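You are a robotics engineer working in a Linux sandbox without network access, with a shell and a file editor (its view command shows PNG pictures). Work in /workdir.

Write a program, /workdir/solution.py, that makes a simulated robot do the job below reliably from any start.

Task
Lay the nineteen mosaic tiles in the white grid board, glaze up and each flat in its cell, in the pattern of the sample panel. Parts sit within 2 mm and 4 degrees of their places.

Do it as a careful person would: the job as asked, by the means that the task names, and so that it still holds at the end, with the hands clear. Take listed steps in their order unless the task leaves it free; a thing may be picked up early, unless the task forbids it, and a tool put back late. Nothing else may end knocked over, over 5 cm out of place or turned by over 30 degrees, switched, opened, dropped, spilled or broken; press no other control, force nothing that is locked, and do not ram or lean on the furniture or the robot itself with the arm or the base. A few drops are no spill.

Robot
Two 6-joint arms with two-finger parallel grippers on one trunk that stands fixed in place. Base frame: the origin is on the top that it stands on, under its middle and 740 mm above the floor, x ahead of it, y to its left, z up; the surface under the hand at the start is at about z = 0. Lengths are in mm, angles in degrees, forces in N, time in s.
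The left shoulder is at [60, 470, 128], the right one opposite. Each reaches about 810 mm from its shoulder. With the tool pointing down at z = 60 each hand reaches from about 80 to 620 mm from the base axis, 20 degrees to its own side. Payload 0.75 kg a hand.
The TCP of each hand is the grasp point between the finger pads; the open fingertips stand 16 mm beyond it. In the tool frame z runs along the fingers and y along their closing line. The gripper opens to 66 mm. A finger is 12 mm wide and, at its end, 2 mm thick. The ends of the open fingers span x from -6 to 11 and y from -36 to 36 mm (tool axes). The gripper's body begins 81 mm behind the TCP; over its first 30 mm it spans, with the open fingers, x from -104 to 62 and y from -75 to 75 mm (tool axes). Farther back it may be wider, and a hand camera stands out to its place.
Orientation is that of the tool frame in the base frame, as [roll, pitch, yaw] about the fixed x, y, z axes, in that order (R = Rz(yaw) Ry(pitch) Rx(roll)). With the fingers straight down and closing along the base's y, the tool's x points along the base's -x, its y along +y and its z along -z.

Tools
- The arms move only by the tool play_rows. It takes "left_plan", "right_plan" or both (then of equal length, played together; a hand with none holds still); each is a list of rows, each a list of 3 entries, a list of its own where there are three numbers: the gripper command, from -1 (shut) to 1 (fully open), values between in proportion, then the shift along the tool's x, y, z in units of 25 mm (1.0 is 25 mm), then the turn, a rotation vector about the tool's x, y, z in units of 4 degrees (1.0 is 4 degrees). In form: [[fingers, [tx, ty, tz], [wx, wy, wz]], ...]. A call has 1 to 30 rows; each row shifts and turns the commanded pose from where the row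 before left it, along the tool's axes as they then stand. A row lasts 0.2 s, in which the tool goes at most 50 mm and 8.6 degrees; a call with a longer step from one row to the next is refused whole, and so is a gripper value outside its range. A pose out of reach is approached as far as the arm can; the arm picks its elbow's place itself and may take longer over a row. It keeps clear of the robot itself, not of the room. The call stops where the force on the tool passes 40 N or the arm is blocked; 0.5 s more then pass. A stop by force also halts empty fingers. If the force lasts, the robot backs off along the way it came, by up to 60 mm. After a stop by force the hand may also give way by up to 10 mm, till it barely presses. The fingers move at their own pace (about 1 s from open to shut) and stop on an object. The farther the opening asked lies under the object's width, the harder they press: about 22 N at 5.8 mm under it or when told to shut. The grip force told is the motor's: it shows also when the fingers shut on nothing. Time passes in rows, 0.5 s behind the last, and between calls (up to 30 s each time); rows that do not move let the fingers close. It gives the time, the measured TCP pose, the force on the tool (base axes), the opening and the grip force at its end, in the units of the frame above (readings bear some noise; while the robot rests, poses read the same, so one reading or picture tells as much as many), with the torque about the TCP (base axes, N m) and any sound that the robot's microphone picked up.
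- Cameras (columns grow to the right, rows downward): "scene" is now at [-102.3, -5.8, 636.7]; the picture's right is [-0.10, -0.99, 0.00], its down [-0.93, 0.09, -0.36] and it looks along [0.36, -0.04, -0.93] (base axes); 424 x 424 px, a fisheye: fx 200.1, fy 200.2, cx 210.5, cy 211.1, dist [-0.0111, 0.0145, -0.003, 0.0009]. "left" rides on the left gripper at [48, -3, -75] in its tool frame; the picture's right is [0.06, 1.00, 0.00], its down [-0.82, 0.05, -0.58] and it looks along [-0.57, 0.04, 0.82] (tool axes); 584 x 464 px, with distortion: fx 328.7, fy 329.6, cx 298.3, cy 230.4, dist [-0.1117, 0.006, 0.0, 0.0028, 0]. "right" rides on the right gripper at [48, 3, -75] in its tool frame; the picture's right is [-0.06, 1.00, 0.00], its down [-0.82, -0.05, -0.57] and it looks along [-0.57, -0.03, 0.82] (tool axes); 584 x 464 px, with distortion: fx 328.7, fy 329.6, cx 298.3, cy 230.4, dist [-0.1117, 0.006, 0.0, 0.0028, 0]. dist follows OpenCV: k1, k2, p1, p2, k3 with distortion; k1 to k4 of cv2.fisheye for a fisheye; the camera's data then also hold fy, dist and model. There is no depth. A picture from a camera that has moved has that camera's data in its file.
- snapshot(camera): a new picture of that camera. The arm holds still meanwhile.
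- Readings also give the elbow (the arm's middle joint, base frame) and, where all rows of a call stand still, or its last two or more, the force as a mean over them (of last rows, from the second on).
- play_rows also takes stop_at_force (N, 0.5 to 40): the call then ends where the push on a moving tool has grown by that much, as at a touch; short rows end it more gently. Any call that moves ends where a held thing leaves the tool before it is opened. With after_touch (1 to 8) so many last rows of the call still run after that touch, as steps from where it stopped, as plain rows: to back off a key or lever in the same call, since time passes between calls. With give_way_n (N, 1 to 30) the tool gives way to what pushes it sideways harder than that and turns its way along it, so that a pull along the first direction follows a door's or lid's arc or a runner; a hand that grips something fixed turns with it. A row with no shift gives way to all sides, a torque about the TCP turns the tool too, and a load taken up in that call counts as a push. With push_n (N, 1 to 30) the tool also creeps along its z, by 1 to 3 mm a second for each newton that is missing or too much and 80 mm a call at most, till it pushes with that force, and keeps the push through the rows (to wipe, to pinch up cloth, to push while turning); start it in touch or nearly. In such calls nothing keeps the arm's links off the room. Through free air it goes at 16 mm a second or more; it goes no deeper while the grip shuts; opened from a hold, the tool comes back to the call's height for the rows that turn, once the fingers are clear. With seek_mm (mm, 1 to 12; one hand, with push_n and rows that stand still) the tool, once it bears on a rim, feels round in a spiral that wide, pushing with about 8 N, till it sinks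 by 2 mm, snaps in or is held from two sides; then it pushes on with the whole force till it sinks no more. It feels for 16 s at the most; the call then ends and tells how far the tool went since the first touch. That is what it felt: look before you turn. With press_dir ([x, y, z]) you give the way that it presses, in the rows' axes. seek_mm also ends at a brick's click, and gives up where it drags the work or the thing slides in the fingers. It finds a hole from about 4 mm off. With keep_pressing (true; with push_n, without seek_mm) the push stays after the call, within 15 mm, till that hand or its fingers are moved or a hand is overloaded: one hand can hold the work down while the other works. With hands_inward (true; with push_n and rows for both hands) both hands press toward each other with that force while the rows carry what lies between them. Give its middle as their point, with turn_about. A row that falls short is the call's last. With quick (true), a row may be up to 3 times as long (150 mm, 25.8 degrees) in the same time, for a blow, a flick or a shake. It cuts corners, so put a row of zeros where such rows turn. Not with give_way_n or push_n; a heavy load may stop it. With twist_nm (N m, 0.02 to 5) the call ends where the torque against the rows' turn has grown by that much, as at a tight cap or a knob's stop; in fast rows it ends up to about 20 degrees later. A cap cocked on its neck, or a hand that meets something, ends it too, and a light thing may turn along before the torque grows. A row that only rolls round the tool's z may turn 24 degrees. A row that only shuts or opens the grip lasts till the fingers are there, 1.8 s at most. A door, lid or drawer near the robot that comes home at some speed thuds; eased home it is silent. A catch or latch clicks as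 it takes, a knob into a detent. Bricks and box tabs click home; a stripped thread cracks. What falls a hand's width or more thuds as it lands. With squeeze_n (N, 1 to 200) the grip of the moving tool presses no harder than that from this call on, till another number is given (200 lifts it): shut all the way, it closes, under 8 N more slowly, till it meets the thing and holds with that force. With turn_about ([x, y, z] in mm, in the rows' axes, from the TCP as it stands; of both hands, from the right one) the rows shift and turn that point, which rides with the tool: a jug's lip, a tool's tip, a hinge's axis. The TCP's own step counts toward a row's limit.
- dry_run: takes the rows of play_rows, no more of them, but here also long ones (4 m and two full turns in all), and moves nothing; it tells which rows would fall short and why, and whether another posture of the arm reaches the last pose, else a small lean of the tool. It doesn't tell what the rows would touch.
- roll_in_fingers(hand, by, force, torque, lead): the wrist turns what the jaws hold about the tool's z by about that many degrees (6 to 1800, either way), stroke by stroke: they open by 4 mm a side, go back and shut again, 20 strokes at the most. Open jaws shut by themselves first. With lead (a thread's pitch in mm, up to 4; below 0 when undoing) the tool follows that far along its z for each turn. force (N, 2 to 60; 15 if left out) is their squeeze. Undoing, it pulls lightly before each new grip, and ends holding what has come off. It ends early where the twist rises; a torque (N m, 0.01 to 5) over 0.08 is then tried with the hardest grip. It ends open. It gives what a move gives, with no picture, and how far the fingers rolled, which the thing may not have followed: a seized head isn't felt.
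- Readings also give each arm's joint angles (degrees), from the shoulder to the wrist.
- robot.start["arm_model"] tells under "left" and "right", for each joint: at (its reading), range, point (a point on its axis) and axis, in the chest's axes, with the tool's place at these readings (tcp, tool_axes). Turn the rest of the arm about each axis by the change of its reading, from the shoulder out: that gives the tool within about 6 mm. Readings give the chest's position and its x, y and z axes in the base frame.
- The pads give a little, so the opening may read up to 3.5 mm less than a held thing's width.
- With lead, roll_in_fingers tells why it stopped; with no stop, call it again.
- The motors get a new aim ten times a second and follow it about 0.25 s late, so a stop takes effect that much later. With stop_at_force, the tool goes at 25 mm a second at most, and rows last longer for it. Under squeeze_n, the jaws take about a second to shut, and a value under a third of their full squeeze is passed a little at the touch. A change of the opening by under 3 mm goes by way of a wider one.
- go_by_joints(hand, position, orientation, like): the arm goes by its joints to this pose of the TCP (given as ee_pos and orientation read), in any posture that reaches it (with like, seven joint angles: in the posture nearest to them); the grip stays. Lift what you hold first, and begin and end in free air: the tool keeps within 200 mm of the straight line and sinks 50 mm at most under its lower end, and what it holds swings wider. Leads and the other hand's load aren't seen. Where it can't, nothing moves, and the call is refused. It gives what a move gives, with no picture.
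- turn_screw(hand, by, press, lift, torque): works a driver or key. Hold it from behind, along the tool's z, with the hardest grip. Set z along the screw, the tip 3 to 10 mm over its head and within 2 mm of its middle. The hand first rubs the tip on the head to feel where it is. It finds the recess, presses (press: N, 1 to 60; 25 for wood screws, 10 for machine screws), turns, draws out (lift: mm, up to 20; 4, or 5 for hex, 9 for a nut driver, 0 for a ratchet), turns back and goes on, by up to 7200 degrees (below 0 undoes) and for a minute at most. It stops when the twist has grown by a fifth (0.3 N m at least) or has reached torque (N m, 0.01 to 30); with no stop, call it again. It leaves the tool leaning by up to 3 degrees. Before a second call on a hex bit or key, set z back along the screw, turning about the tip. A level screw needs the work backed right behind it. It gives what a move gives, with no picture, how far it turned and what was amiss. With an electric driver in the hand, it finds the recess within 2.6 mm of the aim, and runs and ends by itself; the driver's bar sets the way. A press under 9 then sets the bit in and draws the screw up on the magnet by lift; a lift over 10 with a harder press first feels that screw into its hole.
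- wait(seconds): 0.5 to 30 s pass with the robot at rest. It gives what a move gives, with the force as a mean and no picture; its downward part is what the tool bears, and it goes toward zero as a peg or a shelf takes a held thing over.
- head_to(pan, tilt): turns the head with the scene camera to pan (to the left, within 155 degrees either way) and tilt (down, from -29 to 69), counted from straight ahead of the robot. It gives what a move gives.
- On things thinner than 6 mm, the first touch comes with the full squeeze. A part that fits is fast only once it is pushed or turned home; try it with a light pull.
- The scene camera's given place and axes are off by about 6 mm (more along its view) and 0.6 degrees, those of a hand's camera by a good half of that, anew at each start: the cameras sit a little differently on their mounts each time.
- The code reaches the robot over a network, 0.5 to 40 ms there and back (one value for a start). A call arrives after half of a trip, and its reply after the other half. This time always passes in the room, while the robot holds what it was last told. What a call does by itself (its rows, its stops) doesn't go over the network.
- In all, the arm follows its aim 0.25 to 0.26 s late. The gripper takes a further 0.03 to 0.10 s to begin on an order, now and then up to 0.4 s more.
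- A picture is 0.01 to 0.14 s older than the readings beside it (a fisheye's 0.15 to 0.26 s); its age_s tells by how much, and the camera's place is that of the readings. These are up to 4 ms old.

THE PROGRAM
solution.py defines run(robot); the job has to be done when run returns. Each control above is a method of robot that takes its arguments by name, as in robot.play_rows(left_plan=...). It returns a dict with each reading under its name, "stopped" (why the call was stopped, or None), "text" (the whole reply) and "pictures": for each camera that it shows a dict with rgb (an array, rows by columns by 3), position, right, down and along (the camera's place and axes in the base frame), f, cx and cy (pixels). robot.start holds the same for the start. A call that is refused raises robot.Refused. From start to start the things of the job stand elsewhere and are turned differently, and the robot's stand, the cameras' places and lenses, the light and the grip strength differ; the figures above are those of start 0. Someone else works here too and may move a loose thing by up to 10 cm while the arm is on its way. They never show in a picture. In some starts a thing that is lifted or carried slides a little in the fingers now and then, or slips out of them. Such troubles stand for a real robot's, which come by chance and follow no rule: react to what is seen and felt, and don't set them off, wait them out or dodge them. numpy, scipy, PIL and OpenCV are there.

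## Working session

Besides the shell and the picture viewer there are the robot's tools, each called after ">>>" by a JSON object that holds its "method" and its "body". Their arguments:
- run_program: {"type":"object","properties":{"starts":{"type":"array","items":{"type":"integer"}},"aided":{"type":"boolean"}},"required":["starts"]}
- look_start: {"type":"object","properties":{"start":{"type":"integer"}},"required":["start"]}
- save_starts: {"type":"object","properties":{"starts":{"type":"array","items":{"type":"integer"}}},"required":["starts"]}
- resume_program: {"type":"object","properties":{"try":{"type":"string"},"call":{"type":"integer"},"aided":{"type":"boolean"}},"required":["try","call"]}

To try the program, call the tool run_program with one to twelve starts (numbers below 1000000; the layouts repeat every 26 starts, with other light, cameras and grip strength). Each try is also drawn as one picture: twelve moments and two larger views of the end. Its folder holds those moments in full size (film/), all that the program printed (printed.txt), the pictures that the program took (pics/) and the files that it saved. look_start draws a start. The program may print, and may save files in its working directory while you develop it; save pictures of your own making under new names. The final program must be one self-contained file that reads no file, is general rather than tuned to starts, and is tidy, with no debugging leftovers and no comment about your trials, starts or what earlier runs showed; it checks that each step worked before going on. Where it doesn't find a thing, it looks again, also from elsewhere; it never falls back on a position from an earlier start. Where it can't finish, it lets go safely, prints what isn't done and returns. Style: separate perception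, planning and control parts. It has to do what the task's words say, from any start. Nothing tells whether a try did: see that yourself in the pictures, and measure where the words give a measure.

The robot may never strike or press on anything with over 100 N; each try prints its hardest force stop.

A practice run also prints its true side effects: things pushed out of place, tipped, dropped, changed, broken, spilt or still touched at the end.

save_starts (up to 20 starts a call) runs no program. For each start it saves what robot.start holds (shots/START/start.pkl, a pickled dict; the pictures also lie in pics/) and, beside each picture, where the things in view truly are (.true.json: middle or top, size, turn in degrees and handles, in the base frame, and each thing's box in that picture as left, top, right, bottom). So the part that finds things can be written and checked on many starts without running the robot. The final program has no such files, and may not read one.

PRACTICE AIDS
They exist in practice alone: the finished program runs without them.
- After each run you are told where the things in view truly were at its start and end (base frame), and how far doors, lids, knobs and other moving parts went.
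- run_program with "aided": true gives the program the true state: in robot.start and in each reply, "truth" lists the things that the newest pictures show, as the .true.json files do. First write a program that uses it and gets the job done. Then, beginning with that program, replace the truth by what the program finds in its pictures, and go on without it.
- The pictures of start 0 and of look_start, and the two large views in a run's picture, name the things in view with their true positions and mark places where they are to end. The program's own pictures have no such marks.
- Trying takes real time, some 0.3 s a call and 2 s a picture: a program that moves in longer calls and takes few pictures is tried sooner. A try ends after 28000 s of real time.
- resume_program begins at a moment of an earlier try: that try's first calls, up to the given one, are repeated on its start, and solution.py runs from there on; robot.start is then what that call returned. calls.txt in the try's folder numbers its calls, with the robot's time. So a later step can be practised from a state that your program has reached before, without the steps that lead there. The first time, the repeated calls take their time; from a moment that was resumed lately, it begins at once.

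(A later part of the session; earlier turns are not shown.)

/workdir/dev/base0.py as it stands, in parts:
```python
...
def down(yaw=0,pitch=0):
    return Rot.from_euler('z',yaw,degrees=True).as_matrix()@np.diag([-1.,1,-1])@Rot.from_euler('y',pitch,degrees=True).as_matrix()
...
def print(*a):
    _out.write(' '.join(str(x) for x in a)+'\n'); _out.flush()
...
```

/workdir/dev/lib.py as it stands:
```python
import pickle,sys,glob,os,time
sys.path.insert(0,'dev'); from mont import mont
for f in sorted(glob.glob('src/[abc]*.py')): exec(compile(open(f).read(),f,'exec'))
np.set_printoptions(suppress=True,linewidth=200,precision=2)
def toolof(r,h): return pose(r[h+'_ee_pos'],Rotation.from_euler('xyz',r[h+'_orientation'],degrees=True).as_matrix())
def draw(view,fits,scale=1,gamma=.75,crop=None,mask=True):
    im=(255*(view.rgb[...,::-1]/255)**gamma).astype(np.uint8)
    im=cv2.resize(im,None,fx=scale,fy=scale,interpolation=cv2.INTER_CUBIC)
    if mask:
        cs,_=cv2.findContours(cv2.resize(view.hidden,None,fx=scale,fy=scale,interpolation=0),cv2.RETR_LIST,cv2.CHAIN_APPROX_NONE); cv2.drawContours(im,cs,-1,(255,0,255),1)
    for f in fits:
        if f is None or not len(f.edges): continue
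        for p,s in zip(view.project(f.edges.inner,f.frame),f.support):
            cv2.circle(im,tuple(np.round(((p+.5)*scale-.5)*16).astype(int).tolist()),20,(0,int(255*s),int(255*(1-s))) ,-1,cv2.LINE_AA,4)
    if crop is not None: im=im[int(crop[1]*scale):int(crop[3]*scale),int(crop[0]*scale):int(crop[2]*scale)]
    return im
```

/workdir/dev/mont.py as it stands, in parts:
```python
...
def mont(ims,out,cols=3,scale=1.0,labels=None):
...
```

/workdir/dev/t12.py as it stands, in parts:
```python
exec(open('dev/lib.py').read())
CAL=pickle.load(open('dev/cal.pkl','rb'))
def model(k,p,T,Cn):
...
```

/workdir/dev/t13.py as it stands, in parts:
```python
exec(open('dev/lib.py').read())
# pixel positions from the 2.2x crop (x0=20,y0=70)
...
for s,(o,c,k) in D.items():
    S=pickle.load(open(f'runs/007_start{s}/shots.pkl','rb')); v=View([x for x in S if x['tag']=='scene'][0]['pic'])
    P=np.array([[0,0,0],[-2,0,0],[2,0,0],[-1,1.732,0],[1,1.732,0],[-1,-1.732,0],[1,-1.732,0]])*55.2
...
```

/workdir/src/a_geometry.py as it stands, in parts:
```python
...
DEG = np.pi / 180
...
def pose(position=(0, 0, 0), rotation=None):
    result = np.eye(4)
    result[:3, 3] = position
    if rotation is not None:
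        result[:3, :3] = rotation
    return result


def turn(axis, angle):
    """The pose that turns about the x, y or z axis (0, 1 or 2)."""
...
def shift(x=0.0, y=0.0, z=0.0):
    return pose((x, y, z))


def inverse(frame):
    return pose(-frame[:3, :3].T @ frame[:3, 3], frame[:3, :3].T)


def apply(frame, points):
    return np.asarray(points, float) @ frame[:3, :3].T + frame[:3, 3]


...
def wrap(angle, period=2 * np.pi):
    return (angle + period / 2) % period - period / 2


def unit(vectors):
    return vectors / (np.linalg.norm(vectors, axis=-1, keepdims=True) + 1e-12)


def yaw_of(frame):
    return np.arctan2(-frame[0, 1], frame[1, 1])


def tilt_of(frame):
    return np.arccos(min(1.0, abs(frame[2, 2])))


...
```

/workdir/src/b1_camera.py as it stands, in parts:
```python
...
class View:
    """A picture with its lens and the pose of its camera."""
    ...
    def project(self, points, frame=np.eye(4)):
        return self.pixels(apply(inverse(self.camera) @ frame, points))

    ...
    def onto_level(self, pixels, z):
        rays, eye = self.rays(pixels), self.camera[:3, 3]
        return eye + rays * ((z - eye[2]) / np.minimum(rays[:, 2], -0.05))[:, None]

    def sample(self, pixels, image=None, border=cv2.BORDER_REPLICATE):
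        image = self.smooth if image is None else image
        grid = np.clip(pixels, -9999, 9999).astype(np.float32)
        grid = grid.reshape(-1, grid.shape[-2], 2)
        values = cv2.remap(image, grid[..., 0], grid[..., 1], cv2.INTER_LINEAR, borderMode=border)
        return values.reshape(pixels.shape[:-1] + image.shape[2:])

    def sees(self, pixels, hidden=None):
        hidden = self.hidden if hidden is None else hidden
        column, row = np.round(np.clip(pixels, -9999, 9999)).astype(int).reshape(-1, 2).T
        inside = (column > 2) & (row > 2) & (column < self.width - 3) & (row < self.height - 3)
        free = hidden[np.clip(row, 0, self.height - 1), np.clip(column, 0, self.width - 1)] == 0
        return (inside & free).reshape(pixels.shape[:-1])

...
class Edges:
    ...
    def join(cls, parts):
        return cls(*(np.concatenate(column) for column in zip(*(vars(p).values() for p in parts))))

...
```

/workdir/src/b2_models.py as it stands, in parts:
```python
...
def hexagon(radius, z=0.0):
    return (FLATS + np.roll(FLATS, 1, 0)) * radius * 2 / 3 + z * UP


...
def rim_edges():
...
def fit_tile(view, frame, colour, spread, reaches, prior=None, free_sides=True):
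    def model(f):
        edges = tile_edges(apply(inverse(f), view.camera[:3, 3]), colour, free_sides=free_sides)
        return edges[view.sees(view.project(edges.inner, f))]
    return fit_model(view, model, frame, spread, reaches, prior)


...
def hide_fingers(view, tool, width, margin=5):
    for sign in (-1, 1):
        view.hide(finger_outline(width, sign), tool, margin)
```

View /workdir/v/a.png

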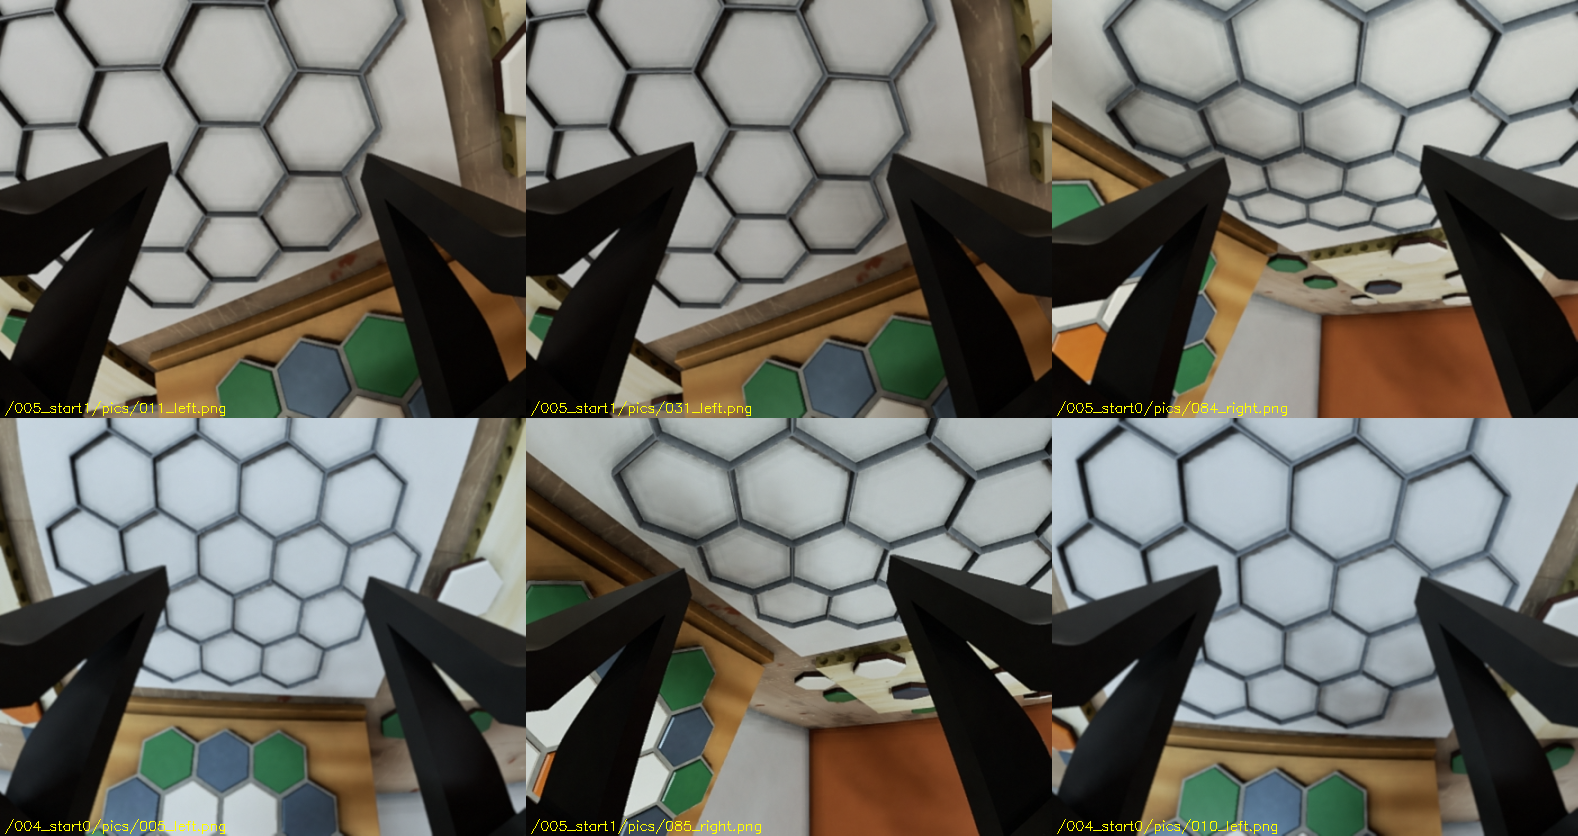

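```bash
cd /workdir && cat > src/b3_search.py <<'E'


# ======================================================================
# Perception: finding the board, the sample panel and the loose tiles
# ======================================================================

PANEL = shift(z=146) @ turn(2, -90 * DEG) @ turn(0, 65 * DEG)   # the pattern's middle over the table
PANEL_BOX = np.array([[-158, -175, -200], [158, 190, 6]])
TILE_LEVEL = 18.0                                               # rough height of a loose tile's top
LEANING = 9 * DEG


@dataclass(eq=False)
class Tile:
    frame: np.ndarray
    colour: str
    distance: float                                             # from the camera that saw it
    clutter: np.ndarray                                         # how occupied each flat side looks
    setbacks: list = field(default_factory=list)

    @property
    def place(self):
        return self.frame[:3, 3]


def contrast(view):
    """Near 1 where a line or a border runs through the picture, near 0 on plain surfaces."""
    logs = np.log(view.rgb + 20)
    variance = cv2.GaussianBlur(logs ** 2, (0, 0), 0.9) - cv2.GaussianBlur(logs, (0, 0), 0.9) ** 2
    return np.tanh(np.sqrt(np.maximum(variance, 0).mean(2)) / 0.1)


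def lattice_pattern():
    """Points on the joints of the nineteen hexagons, and points inside them."""
    joints = np.array([cell + flat * PITCH / 2 + np.cross(UP, flat) * along
                       for cell in CELLS for flat in FLATS for along in (-8, 8)])
    return np.unique(joints.round(1) + 0.0, axis=0), np.concatenate([CELLS + 8 * flat for flat in FLATS[::2]])


def best_place(view, lines, plain, corners, yaws, step=3.0):
    """The place and yaw on the table at which a pattern of lines and plain spots shows best."""
    points = np.r_[lines, plain]
    weights = np.r_[np.full(len(lines), 1 / len(lines)), np.full(len(plain), -1 / len(plain))]
    heights = np.round(points[:, 2] / 2) * 2
    margin = int(np.linalg.norm(points[:, :2], axis=1).max() / step) + 2
    rows, columns = ((np.subtract(corners[1], corners[0])) / step).astype(int)
    grid = np.dstack(np.mgrid[-margin:rows + margin, -margin:columns + margin]) * step + corners[0]
    image = contrast(view)
    plans = {z: view.sample(view.project(np.dstack([grid, np.full(grid.shape[:2], z)])), image) for z in set(heights)}
    best = -np.inf, None
    for yaw in yaws:
        cells = np.round(apply(turn(2, yaw), points)[:, :2] / step).astype(int) + margin
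        score = sum(np.float32(w) * plans[z][i:i + rows, j:j + columns] for w, z, (i, j) in zip(weights, heights, cells))
        if score.max() > best[0]:
            i, j = np.unravel_index(score.argmax(), score.shape)
            best = float(score.max()), shift(*grid[i + margin, j + margin]) @ turn(2, yaw)
    return best


def find_board(view, yaws):
    """The board's rough pose in the scene camera's picture, or None."""
    joints, inside = lattice_pattern()
    signs = np.array(list(itertools.product((-1, 1), (-1, 1), (0,))))
    margins = np.concatenate([signs * spot for spot in ((105, 115, 0), (132, 120, 0), (132, 85, 0))])
    lines, plain = np.r_[joints, rim_edges().inner[::2]], np.r_[inside, margins]
    score, frame = best_place(view, lines + (BOARD_FLOOR + 2) * UP, plain + BOARD_FLOOR * UP,
                              ((130, -320), (600, 320)), yaws)
    return frame @ shift(z=BOARD_FLOOR) if score > 0.2 else None


def find_panel(view):
    """The pose of the sample panel's pattern in the scene camera's picture, or None."""
    joints, inside = lattice_pattern()
    score, frame = best_place(view, apply(PANEL, joints), apply(PANEL, inside),
                              ((380, -380), (760, 380)), np.arange(-24, 25, 2) * DEG)
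    return frame @ PANEL if score > 0.2 else None


def face_colour(view, frame, radius=13):
    pixels = view.project(np.r_[hexagon(radius), hexagon(radius / 2), [np.zeros(3)]], frame)
    seen = view.sees(pixels)
    return np.median(view.sample(pixels)[seen if seen.any() else ~seen], 0)


def glaze_of(colour, white):
    """Names a glaze; white is how a white thing would look in its place."""
    red, green, blue = colour / white
    if red > 1.45 * green and red > 2.2 * blue:
        return "orange"
    if green > 1.22 * red and green > 1.08 * blue:
        return "green"
    return "blue" if blue > 1.22 * red or green < 0.56 else "white"


def read_pattern(view, panel):
    """The glaze of each cell of the sample panel."""
    colours = np.array([face_colour(view, panel @ pose(cell)) for cell in CELLS])
    white = colours[colours.min(1).argmax()]
    return [glaze_of(colour, white) for colour in colours]


def plain_patches(view):
    """Outlines, in pixels, of even and convex patches of about a tile's size."""
    logs = np.log(cv2.GaussianBlur(view.rgb, (0, 0), 1.0) + 20)
    grey = logs.mean(2, keepdims=True)
    channels = np.dstack([grey, 1.5 * (logs - grey)])
    slope = np.sqrt(np.sum(cv2.Sobel(channels, -1, 1, 0) ** 2 + cv2.Sobel(channels, -1, 0, 1) ** 2, 2)) / 8
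    for limit in (0.05, 0.032, 0.02, 0.013, 0.009):
        even = cv2.morphologyEx(((slope < limit) & (view.hidden == 0)).astype(np.uint8), cv2.MORPH_OPEN, np.ones((5, 5)))
        contours, tree = cv2.findContours(even, cv2.RETR_CCOMP, cv2.CHAIN_APPROX_SIMPLE)
        for contour, links in zip(contours, tree[0] if contours else ()):
            area, hull = cv2.contourArea(contour), cv2.convexHull(contour)
            if links[3] < 0 and area > 150 and area > 0.8 * cv2.contourArea(hull):
                outline = hull[:, 0].astype(float)
                outline += 3 * unit(outline - outline.mean(0))
                if 800 < cv2.contourArea(view.onto_level(outline, TILE_LEVEL)[:, :2].astype(np.float32)) < 4200:
                    yield outline


def tile_guesses(view, outline):
    """Poses of a tile with this outline: lying flat, and the two ways of leaning."""
    ground = view.onto_level(outline, TILE_LEVEL)[:, :2]
    moments = cv2.moments(ground.astype(np.float32))
    middle = np.array([moments["m10"], moments["m01"]]) / moments["m00"]
    spreads, axes = np.linalg.eigh(np.array([[moments["mu20"], moments["mu11"]], [moments["mu11"], moments["mu02"]]]))
    stretch = axes * np.sqrt(spreads / moments["m00"]) @ axes.T / (0.527 * TILE_RADIUS)
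    angles = np.arange(72) * 5 * DEG
    extent = ((ground - middle) @ np.linalg.inv(stretch) @ [np.cos(angles), np.sin(angles)]).max(0)
    flat = pose((*middle, TILE_LEVEL)) @ turn(2, np.angle(-extent @ np.exp(6j * angles)) / 6)
    corners = hexagon(TILE_RADIUS)
    shown = np.c_[(corners @ flat[:3, :3].T)[:, :2] @ stretch + middle, np.full(6, TILE_LEVEL)]
    shown = apply(inverse(view.camera), shown)
    _, turns, _, _ = cv2.solvePnPGeneric(corners, shown[:, :2] / shown[:, 2:], np.eye(3), None, flags=cv2.SOLVEPNP_IPPE)
    leaning = [pose(flat[:3, 3], view.camera[:3, :3] @ cv2.Rodrigues(t)[0]) for t in turns]
    return flat, [frame for frame in leaning if frame[2, 2] > np.cos(50 * DEG)]


def levelled(frame):
    return pose(frame[:3, 3]) @ turn(2, yaw_of(frame))


def best_tile_fit(view, guesses, colour, spread):
    """Fits a loose tile, which lies flat unless leaning explains its outline clearly better."""
    scale = view.focal[0] / np.linalg.norm(guesses[0][:3, 3] - view.camera[:3, 3])
    reaches = np.geomspace(max(1.5 * spread * scale, 5), 3, 5)
    flat = fit_tile(view, levelled(guesses[0]), colour, [8, 8, 8, 1.2 * DEG, 1.2 * DEG, 0.3], reaches)
    free = max((fit_tile(view, guess, colour, [8, 8, 8, 0.25, 0.25, 0.3], reaches) for guess in guesses),
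               key=lambda fit: fit.score)
    if tilt_of(free.frame) < LEANING:
        flat = max(flat, fit_tile(view, levelled(free.frame), colour, [8, 8, 8, 1.2 * DEG, 1.2 * DEG, 0.3], (4, 3, 3)),
                   key=lambda fit: fit.score)
        return flat if free.score < flat.score + 0.12 else free
    return flat if free.score < flat.score + 0.04 else free


def is_tile(fit):
    sides = [fit.support[fit.edges.label == side] for side in range(6)]
    clear = sum(len(side) >= 3 and side.mean() > 0.45 for side in sides)
    return fit.score > 0.62 and clear >= 5 and tilt_of(fit.frame) < 48 * DEG and -8 < fit.frame[2, 3] < 55


def surroundings(view, frame):
    """Colours beside each flat side of a tile, where a finger would come down."""
    spots = np.array([[flat * out + np.cross(UP, flat) * along + 3 * UP for out in (35, 39) for along in (-6, 0, 6)]
                      for flat in FLATS])
    pixels = view.project(spots, frame)
    return view.sample(pixels), view.sees(pixels)


def glaze_seen(view, frame, cast):
    colours, seen = surroundings(view, frame)
    ground = np.percentile((colours[seen] / cast).max(1), 75) if seen.any() else 150.0
    return glaze_of(face_colour(view, frame), cast * ground * 1.1)


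def describe(view, frame, colour):
    colours, seen = surroundings(view, frame)
    logs = np.log(colours + 20)
    strange = np.linalg.norm(logs - np.median(logs.reshape(-1, 3), 0), axis=2) * seen
    return Tile(frame, colour, np.linalg.norm(frame[:3, 3] - view.camera[:3, 3]), np.minimum(strange.mean(1), 0.8))


def find_tiles(view, cast, wanted=lambda place: True):
    """The tiles in a hand camera's picture; cast is the camera's tint on white things."""
    found = []
    for outline in plain_patches(view):
        flat, leaning = tile_guesses(view, outline)
        place = flat[:3, 3]
        near = [(fit, colour) for fit, colour in found if np.linalg.norm(fit.frame[:2, 3] - place[:2]) < 22]
        if not wanted(place) or np.linalg.norm(place - view.camera[:3, 3]) > 560 or any(f.score > 0.85 for f, _ in near):
            continue
        colour = glaze_seen(view, flat, cast)
        fit = best_tile_fit(view, [flat] + leaning, colour, 3)
        if is_tile(fit) and all(fit.score > other.score for other, _ in near):
            found = [pair for pair in found if not any(pair[0] is other for other, _ in near)] + [(fit, colour)]
    return [describe(view, fit.frame, colour) for fit, colour in found]
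E
cat > dev/t14.py <<'E'
exec(open('dev/lib.py').read())
CAL=pickle.load(open('dev/cal.pkl','rb'))
ims=[]
COL=dict(white=(255,255,255),green=(0,255,0),blue=(255,100,0),orange=(0,140,255))
for s in (1,14,20,25):
    S=pickle.load(open(f'runs/007_start{s}/shots.pkl','rb'))
    v=View([x for x in S if x['tag']=='scene'][0]['pic']); t=time.time()
    B=find_board(v,np.arange(0,180,2)*DEG); t1=time.time(); P=find_panel(v)
    print(s,B[:3,3]-CAL[s,'left']['B'][:3,3],wrap(yaw_of(B)-yaw_of(CAL[s,'left']['B']),np.pi)/DEG,P[:3,3],np.arctan2(P[0,0],-P[1,0])/DEG,''.join(c[0] for c in read_pattern(v,P)),t1-t,time.time()-t1)
    for x in [x for x in S if x['tag']=='survey'][:3]:
        c=CAL[s,x['cam']]; v=View(x['pic']); T=v.camera@inverse(c['Cn']); hide_fingers(v,T@shift(*c['off']),x['width'])
        t=time.time(); tiles=find_tiles(v,np.ones(3)); 
        im=draw(v,[])
        for t_ in tiles:
            p=v.project(hexagon(TILE_RADIUS,-1),t_.frame); cv2.polylines(im,[np.round(p*16).astype(np.int32)],True,(0,0,255),1,cv2.LINE_AA,4)
            cv2.putText(im,f'{t_.colour[0]} {tilt_of(t_.frame)/DEG:.0f} {t_.place[2]:.0f}',tuple((p.mean(0)-[25,-4]).astype(int).tolist()),0,.45,(0,0,0) if t_.colour=='white' else (0,255,255),1)
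        ims.append(im); print('   ',len(tiles),round(time.time()-t,2))
mont(ims,'v/a.png',3,.9)
E
python3 dev/t14.py
```

```text
1 [-3. -8.  0.] 0.0 [554.  91. 146.] 2.0000000000000036 gbgbwwbgwowgbwwbgbg 0.8860044479370117 0.5862126350402832
    8 3.8
    13 5.17
    7 3.99
14 [ 2. 11.  0.] -0.9999999999999887 [605. 106. 146.] 2.0000000000000036 gbgbwwbgwowgbwwbgbg 1.0476126670837402 0.6016597747802734
    8 3.15
    10 3.33
    7 2.61
20 [-15.   4.   0.] -1.0000000000000142 [581. 151. 146.] -1.9999999999999964 gbgbwwbgwowgbwwbgbg 0.7860233783721924 0.47839832305908203
    8 4.67
    13 3.31
    9 2.9
25 [-7. 14.  0.] 0.0 [599. 112. 146.] 3.508354649267438e-15 gbgbwwbgwowgbwwbgbg 0.7855918407440186 0.5046560764312744
    9 3.23
    12 3.45
    8 2.59
```

View /workdir/v/a.png

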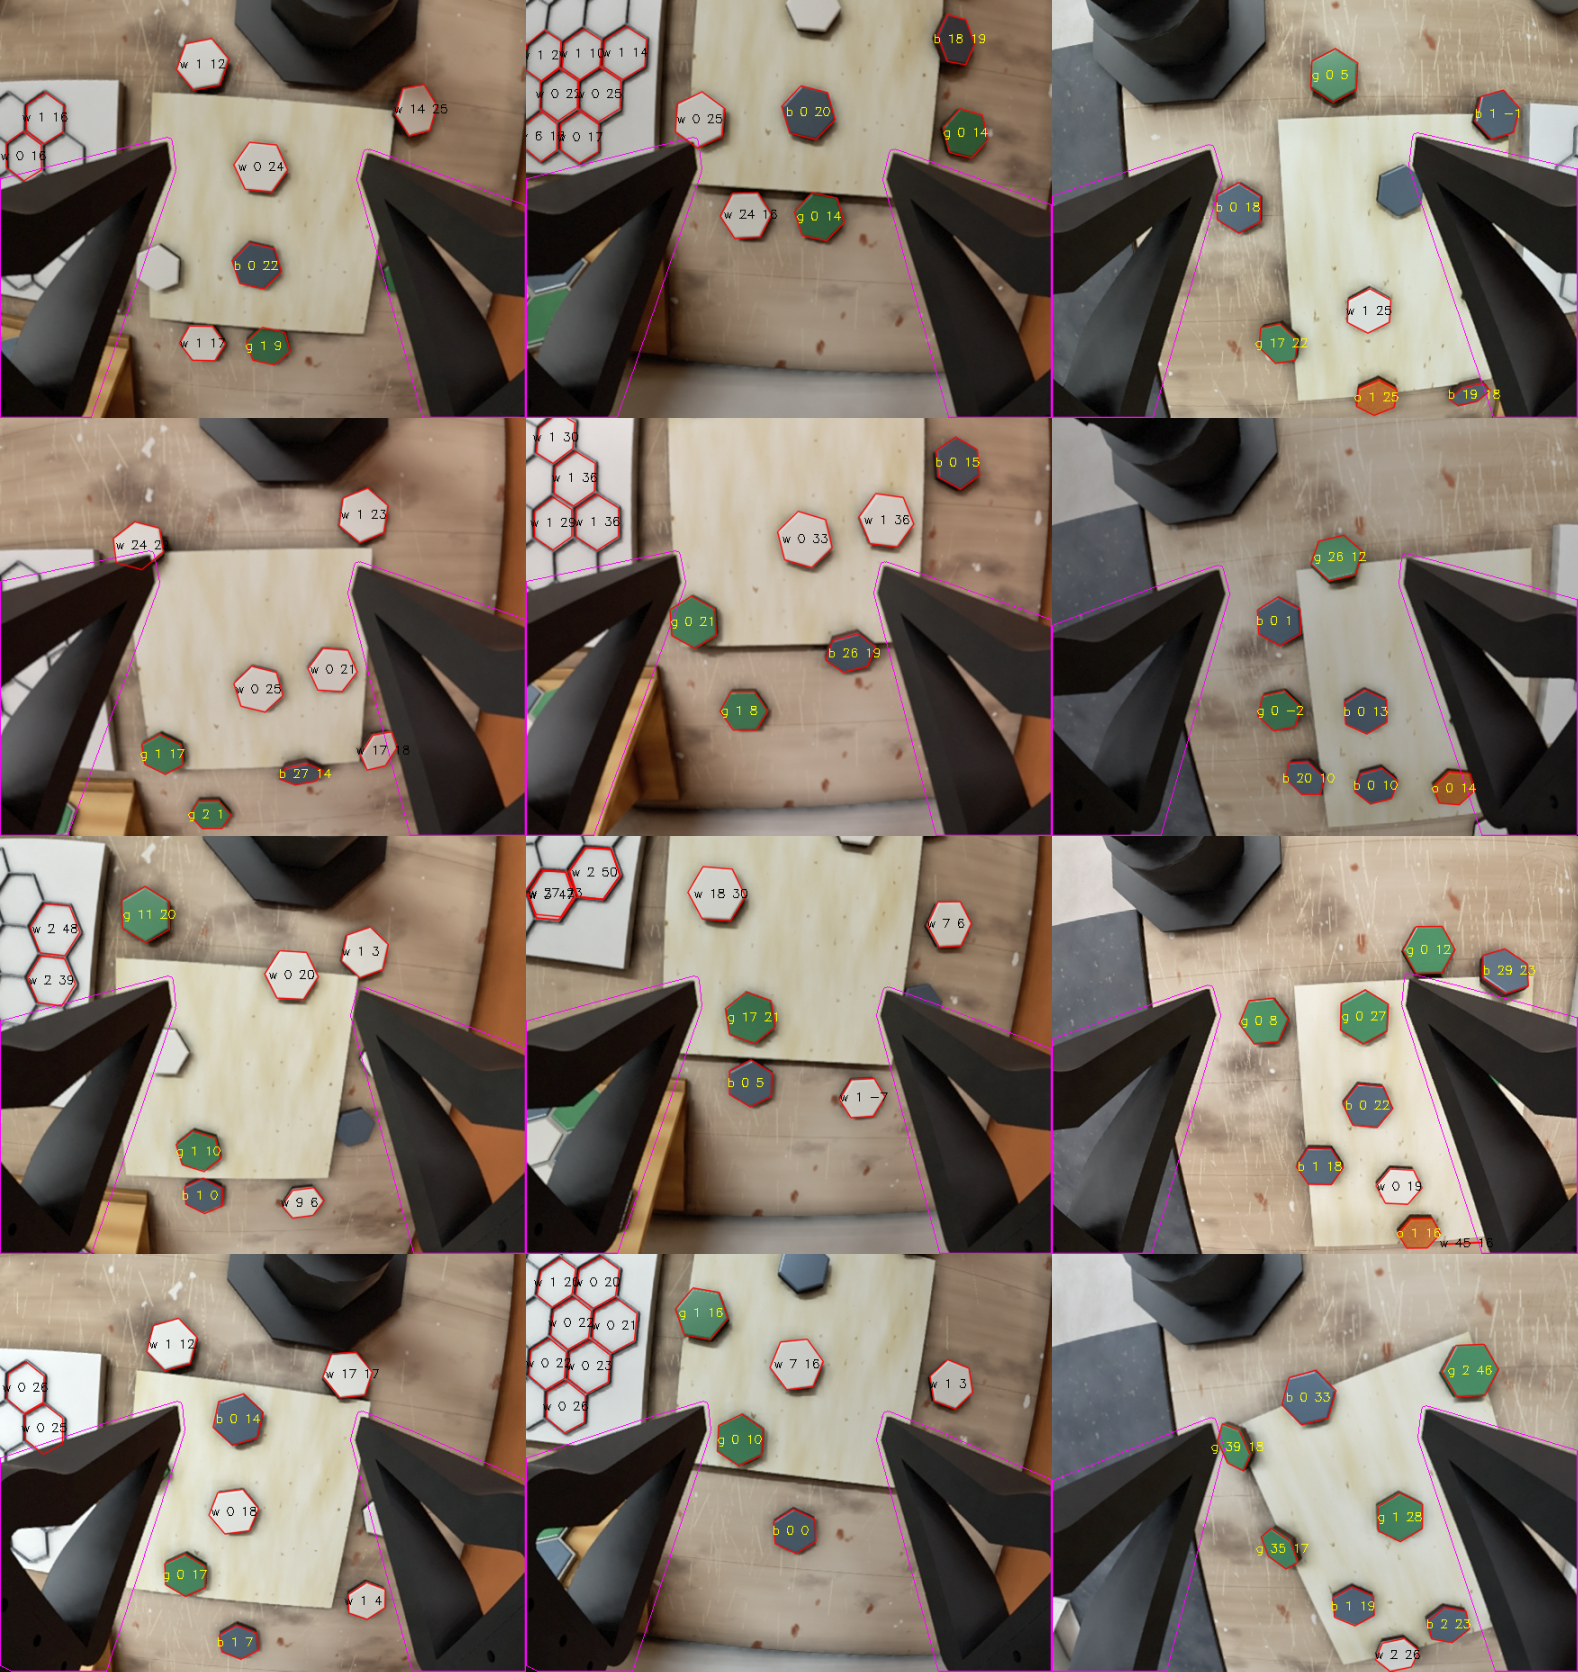

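```bash
cd /workdir && python3 - <<'E'
import pickle,numpy as np
for k in ('left_ee_pos','right_ee_pos','left_orientation','right_orientation'):
    a=np.array([pickle.load(open(f'shots/{s}/start.pkl','rb'))[k] for s in range(26)]); a=np.abs(a) if 'ori' in k else a; print(k,a.min(0),a.max(0))
E
sed -n 1,12p runs/007_start1/calls.txt | cut -c1-250; grep -i -m5 short runs/007_start14/calls.txt | cut -c1-300; cat runs/007_start1/printed.txt | head -20 | cut -c1-300; cat runs/007_start*/out.txt | awk '{printf "%s;",$0}'
```

```text
left_ee_pos [289.7  -7.4 197.6] [397.2 619.3 305.3]
right_ee_pos [ 262.3 -465.9  236.7] [ 390.2 -219.9  329.8]
left_orientation [179.2   0.3 179.7] [180.   2. 180.]
right_orientation [179.5   0.2 179.7] [180.    0.5 180. ]
1 1.6 s go_by_joints
2 3.3 s go_by_joints
3 4.3 s head_to
4 4.4 s snapshot
5 6.1 s play_rows
6 6.2 s snapshot
7 8.0 s play_rows
8 8.0 s snapshot
9 11.2 s play_rows
10 12.3 s play_rows
11 13.1 s play_rows
12 13.8 s play_rows
left settle 4 0.67;left settle 3 0.96;left settle 1 0.56;left settle 2 0.64;left settle 3 0.68;left settle 2 0.98;left settle 1 0.75;left settle 2 0.63;left settle 3 0.51;left settle 1 0.89;left settle 7 0.8;right settle 10 2.86;right settle 10 10.41;right settle 10 3.36;right settle 10 7.12;right settle 10 3.56;right settle 10 6.48;right settle 10 5.12;right settle 10 9.06;right settle 10 16.75;right settle 10 23.24;right settle 10 4.04;154.86828112602234;left settle 6 0.58;left settle 10 3.4;left settle 2 0.58;left settle 0 0.72;left settle 0 0.74;left settle 1 0.94;left settle 6 0.99;left settle 1 0.72;left settle 6 1.0;left settle 1 0.6;left settle 10 2.09;right settle 10 441.23;right settle 10 643.05;right settle 10 641.5;right settle 4 inf;right settle 6 inf;right settle 10 1235.16;right settle 1 inf;right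 settle 4 inf;right settle 0 inf;right settle 1 inf;right settle 1 inf;202.0165090560913;left settle 2 0.92;left settle 3 0.81;left settle 5 0.8;left settle 2 0.77;left settle 1 0.43;left settle 3 0.8;left settle 3 0.57;left settle 2 0.45;left settle 0 1.0;left settle 1 0.28;left settle 2 0.42;right settle 10 10.2;right settle 10 7.57;right settle 10 13.45;right settle 10 15.32;right settle 10 1.97;right settle 10 9.87;right settle 6 0.74;right settle 10 2.41;right settle 10 3.35;right settle 10 4.05;right settle 10 3.16;171.55197024345398;left settle 5 0.4;left settle 0 0.89;left settle 0 0.83;left settle 4 0.94;left settle 7 0.47;left settle 1 0.9;left settle 3 0.69;left settle 6 0.92;left settle 10 0.86;left settle 10 1.22;left settle 10 1.78;right settle 10 59.37;right settle 10 38.41;right settle 10 58.81;right settle 10 33.12;right settle 10 32.41;right settle 10 35.96;right settle 10 64.56;right settle 10 65.33;right settle 10 97.47;right settle 10 40.68;right settle 10 15.88;196.62874269485474;
```

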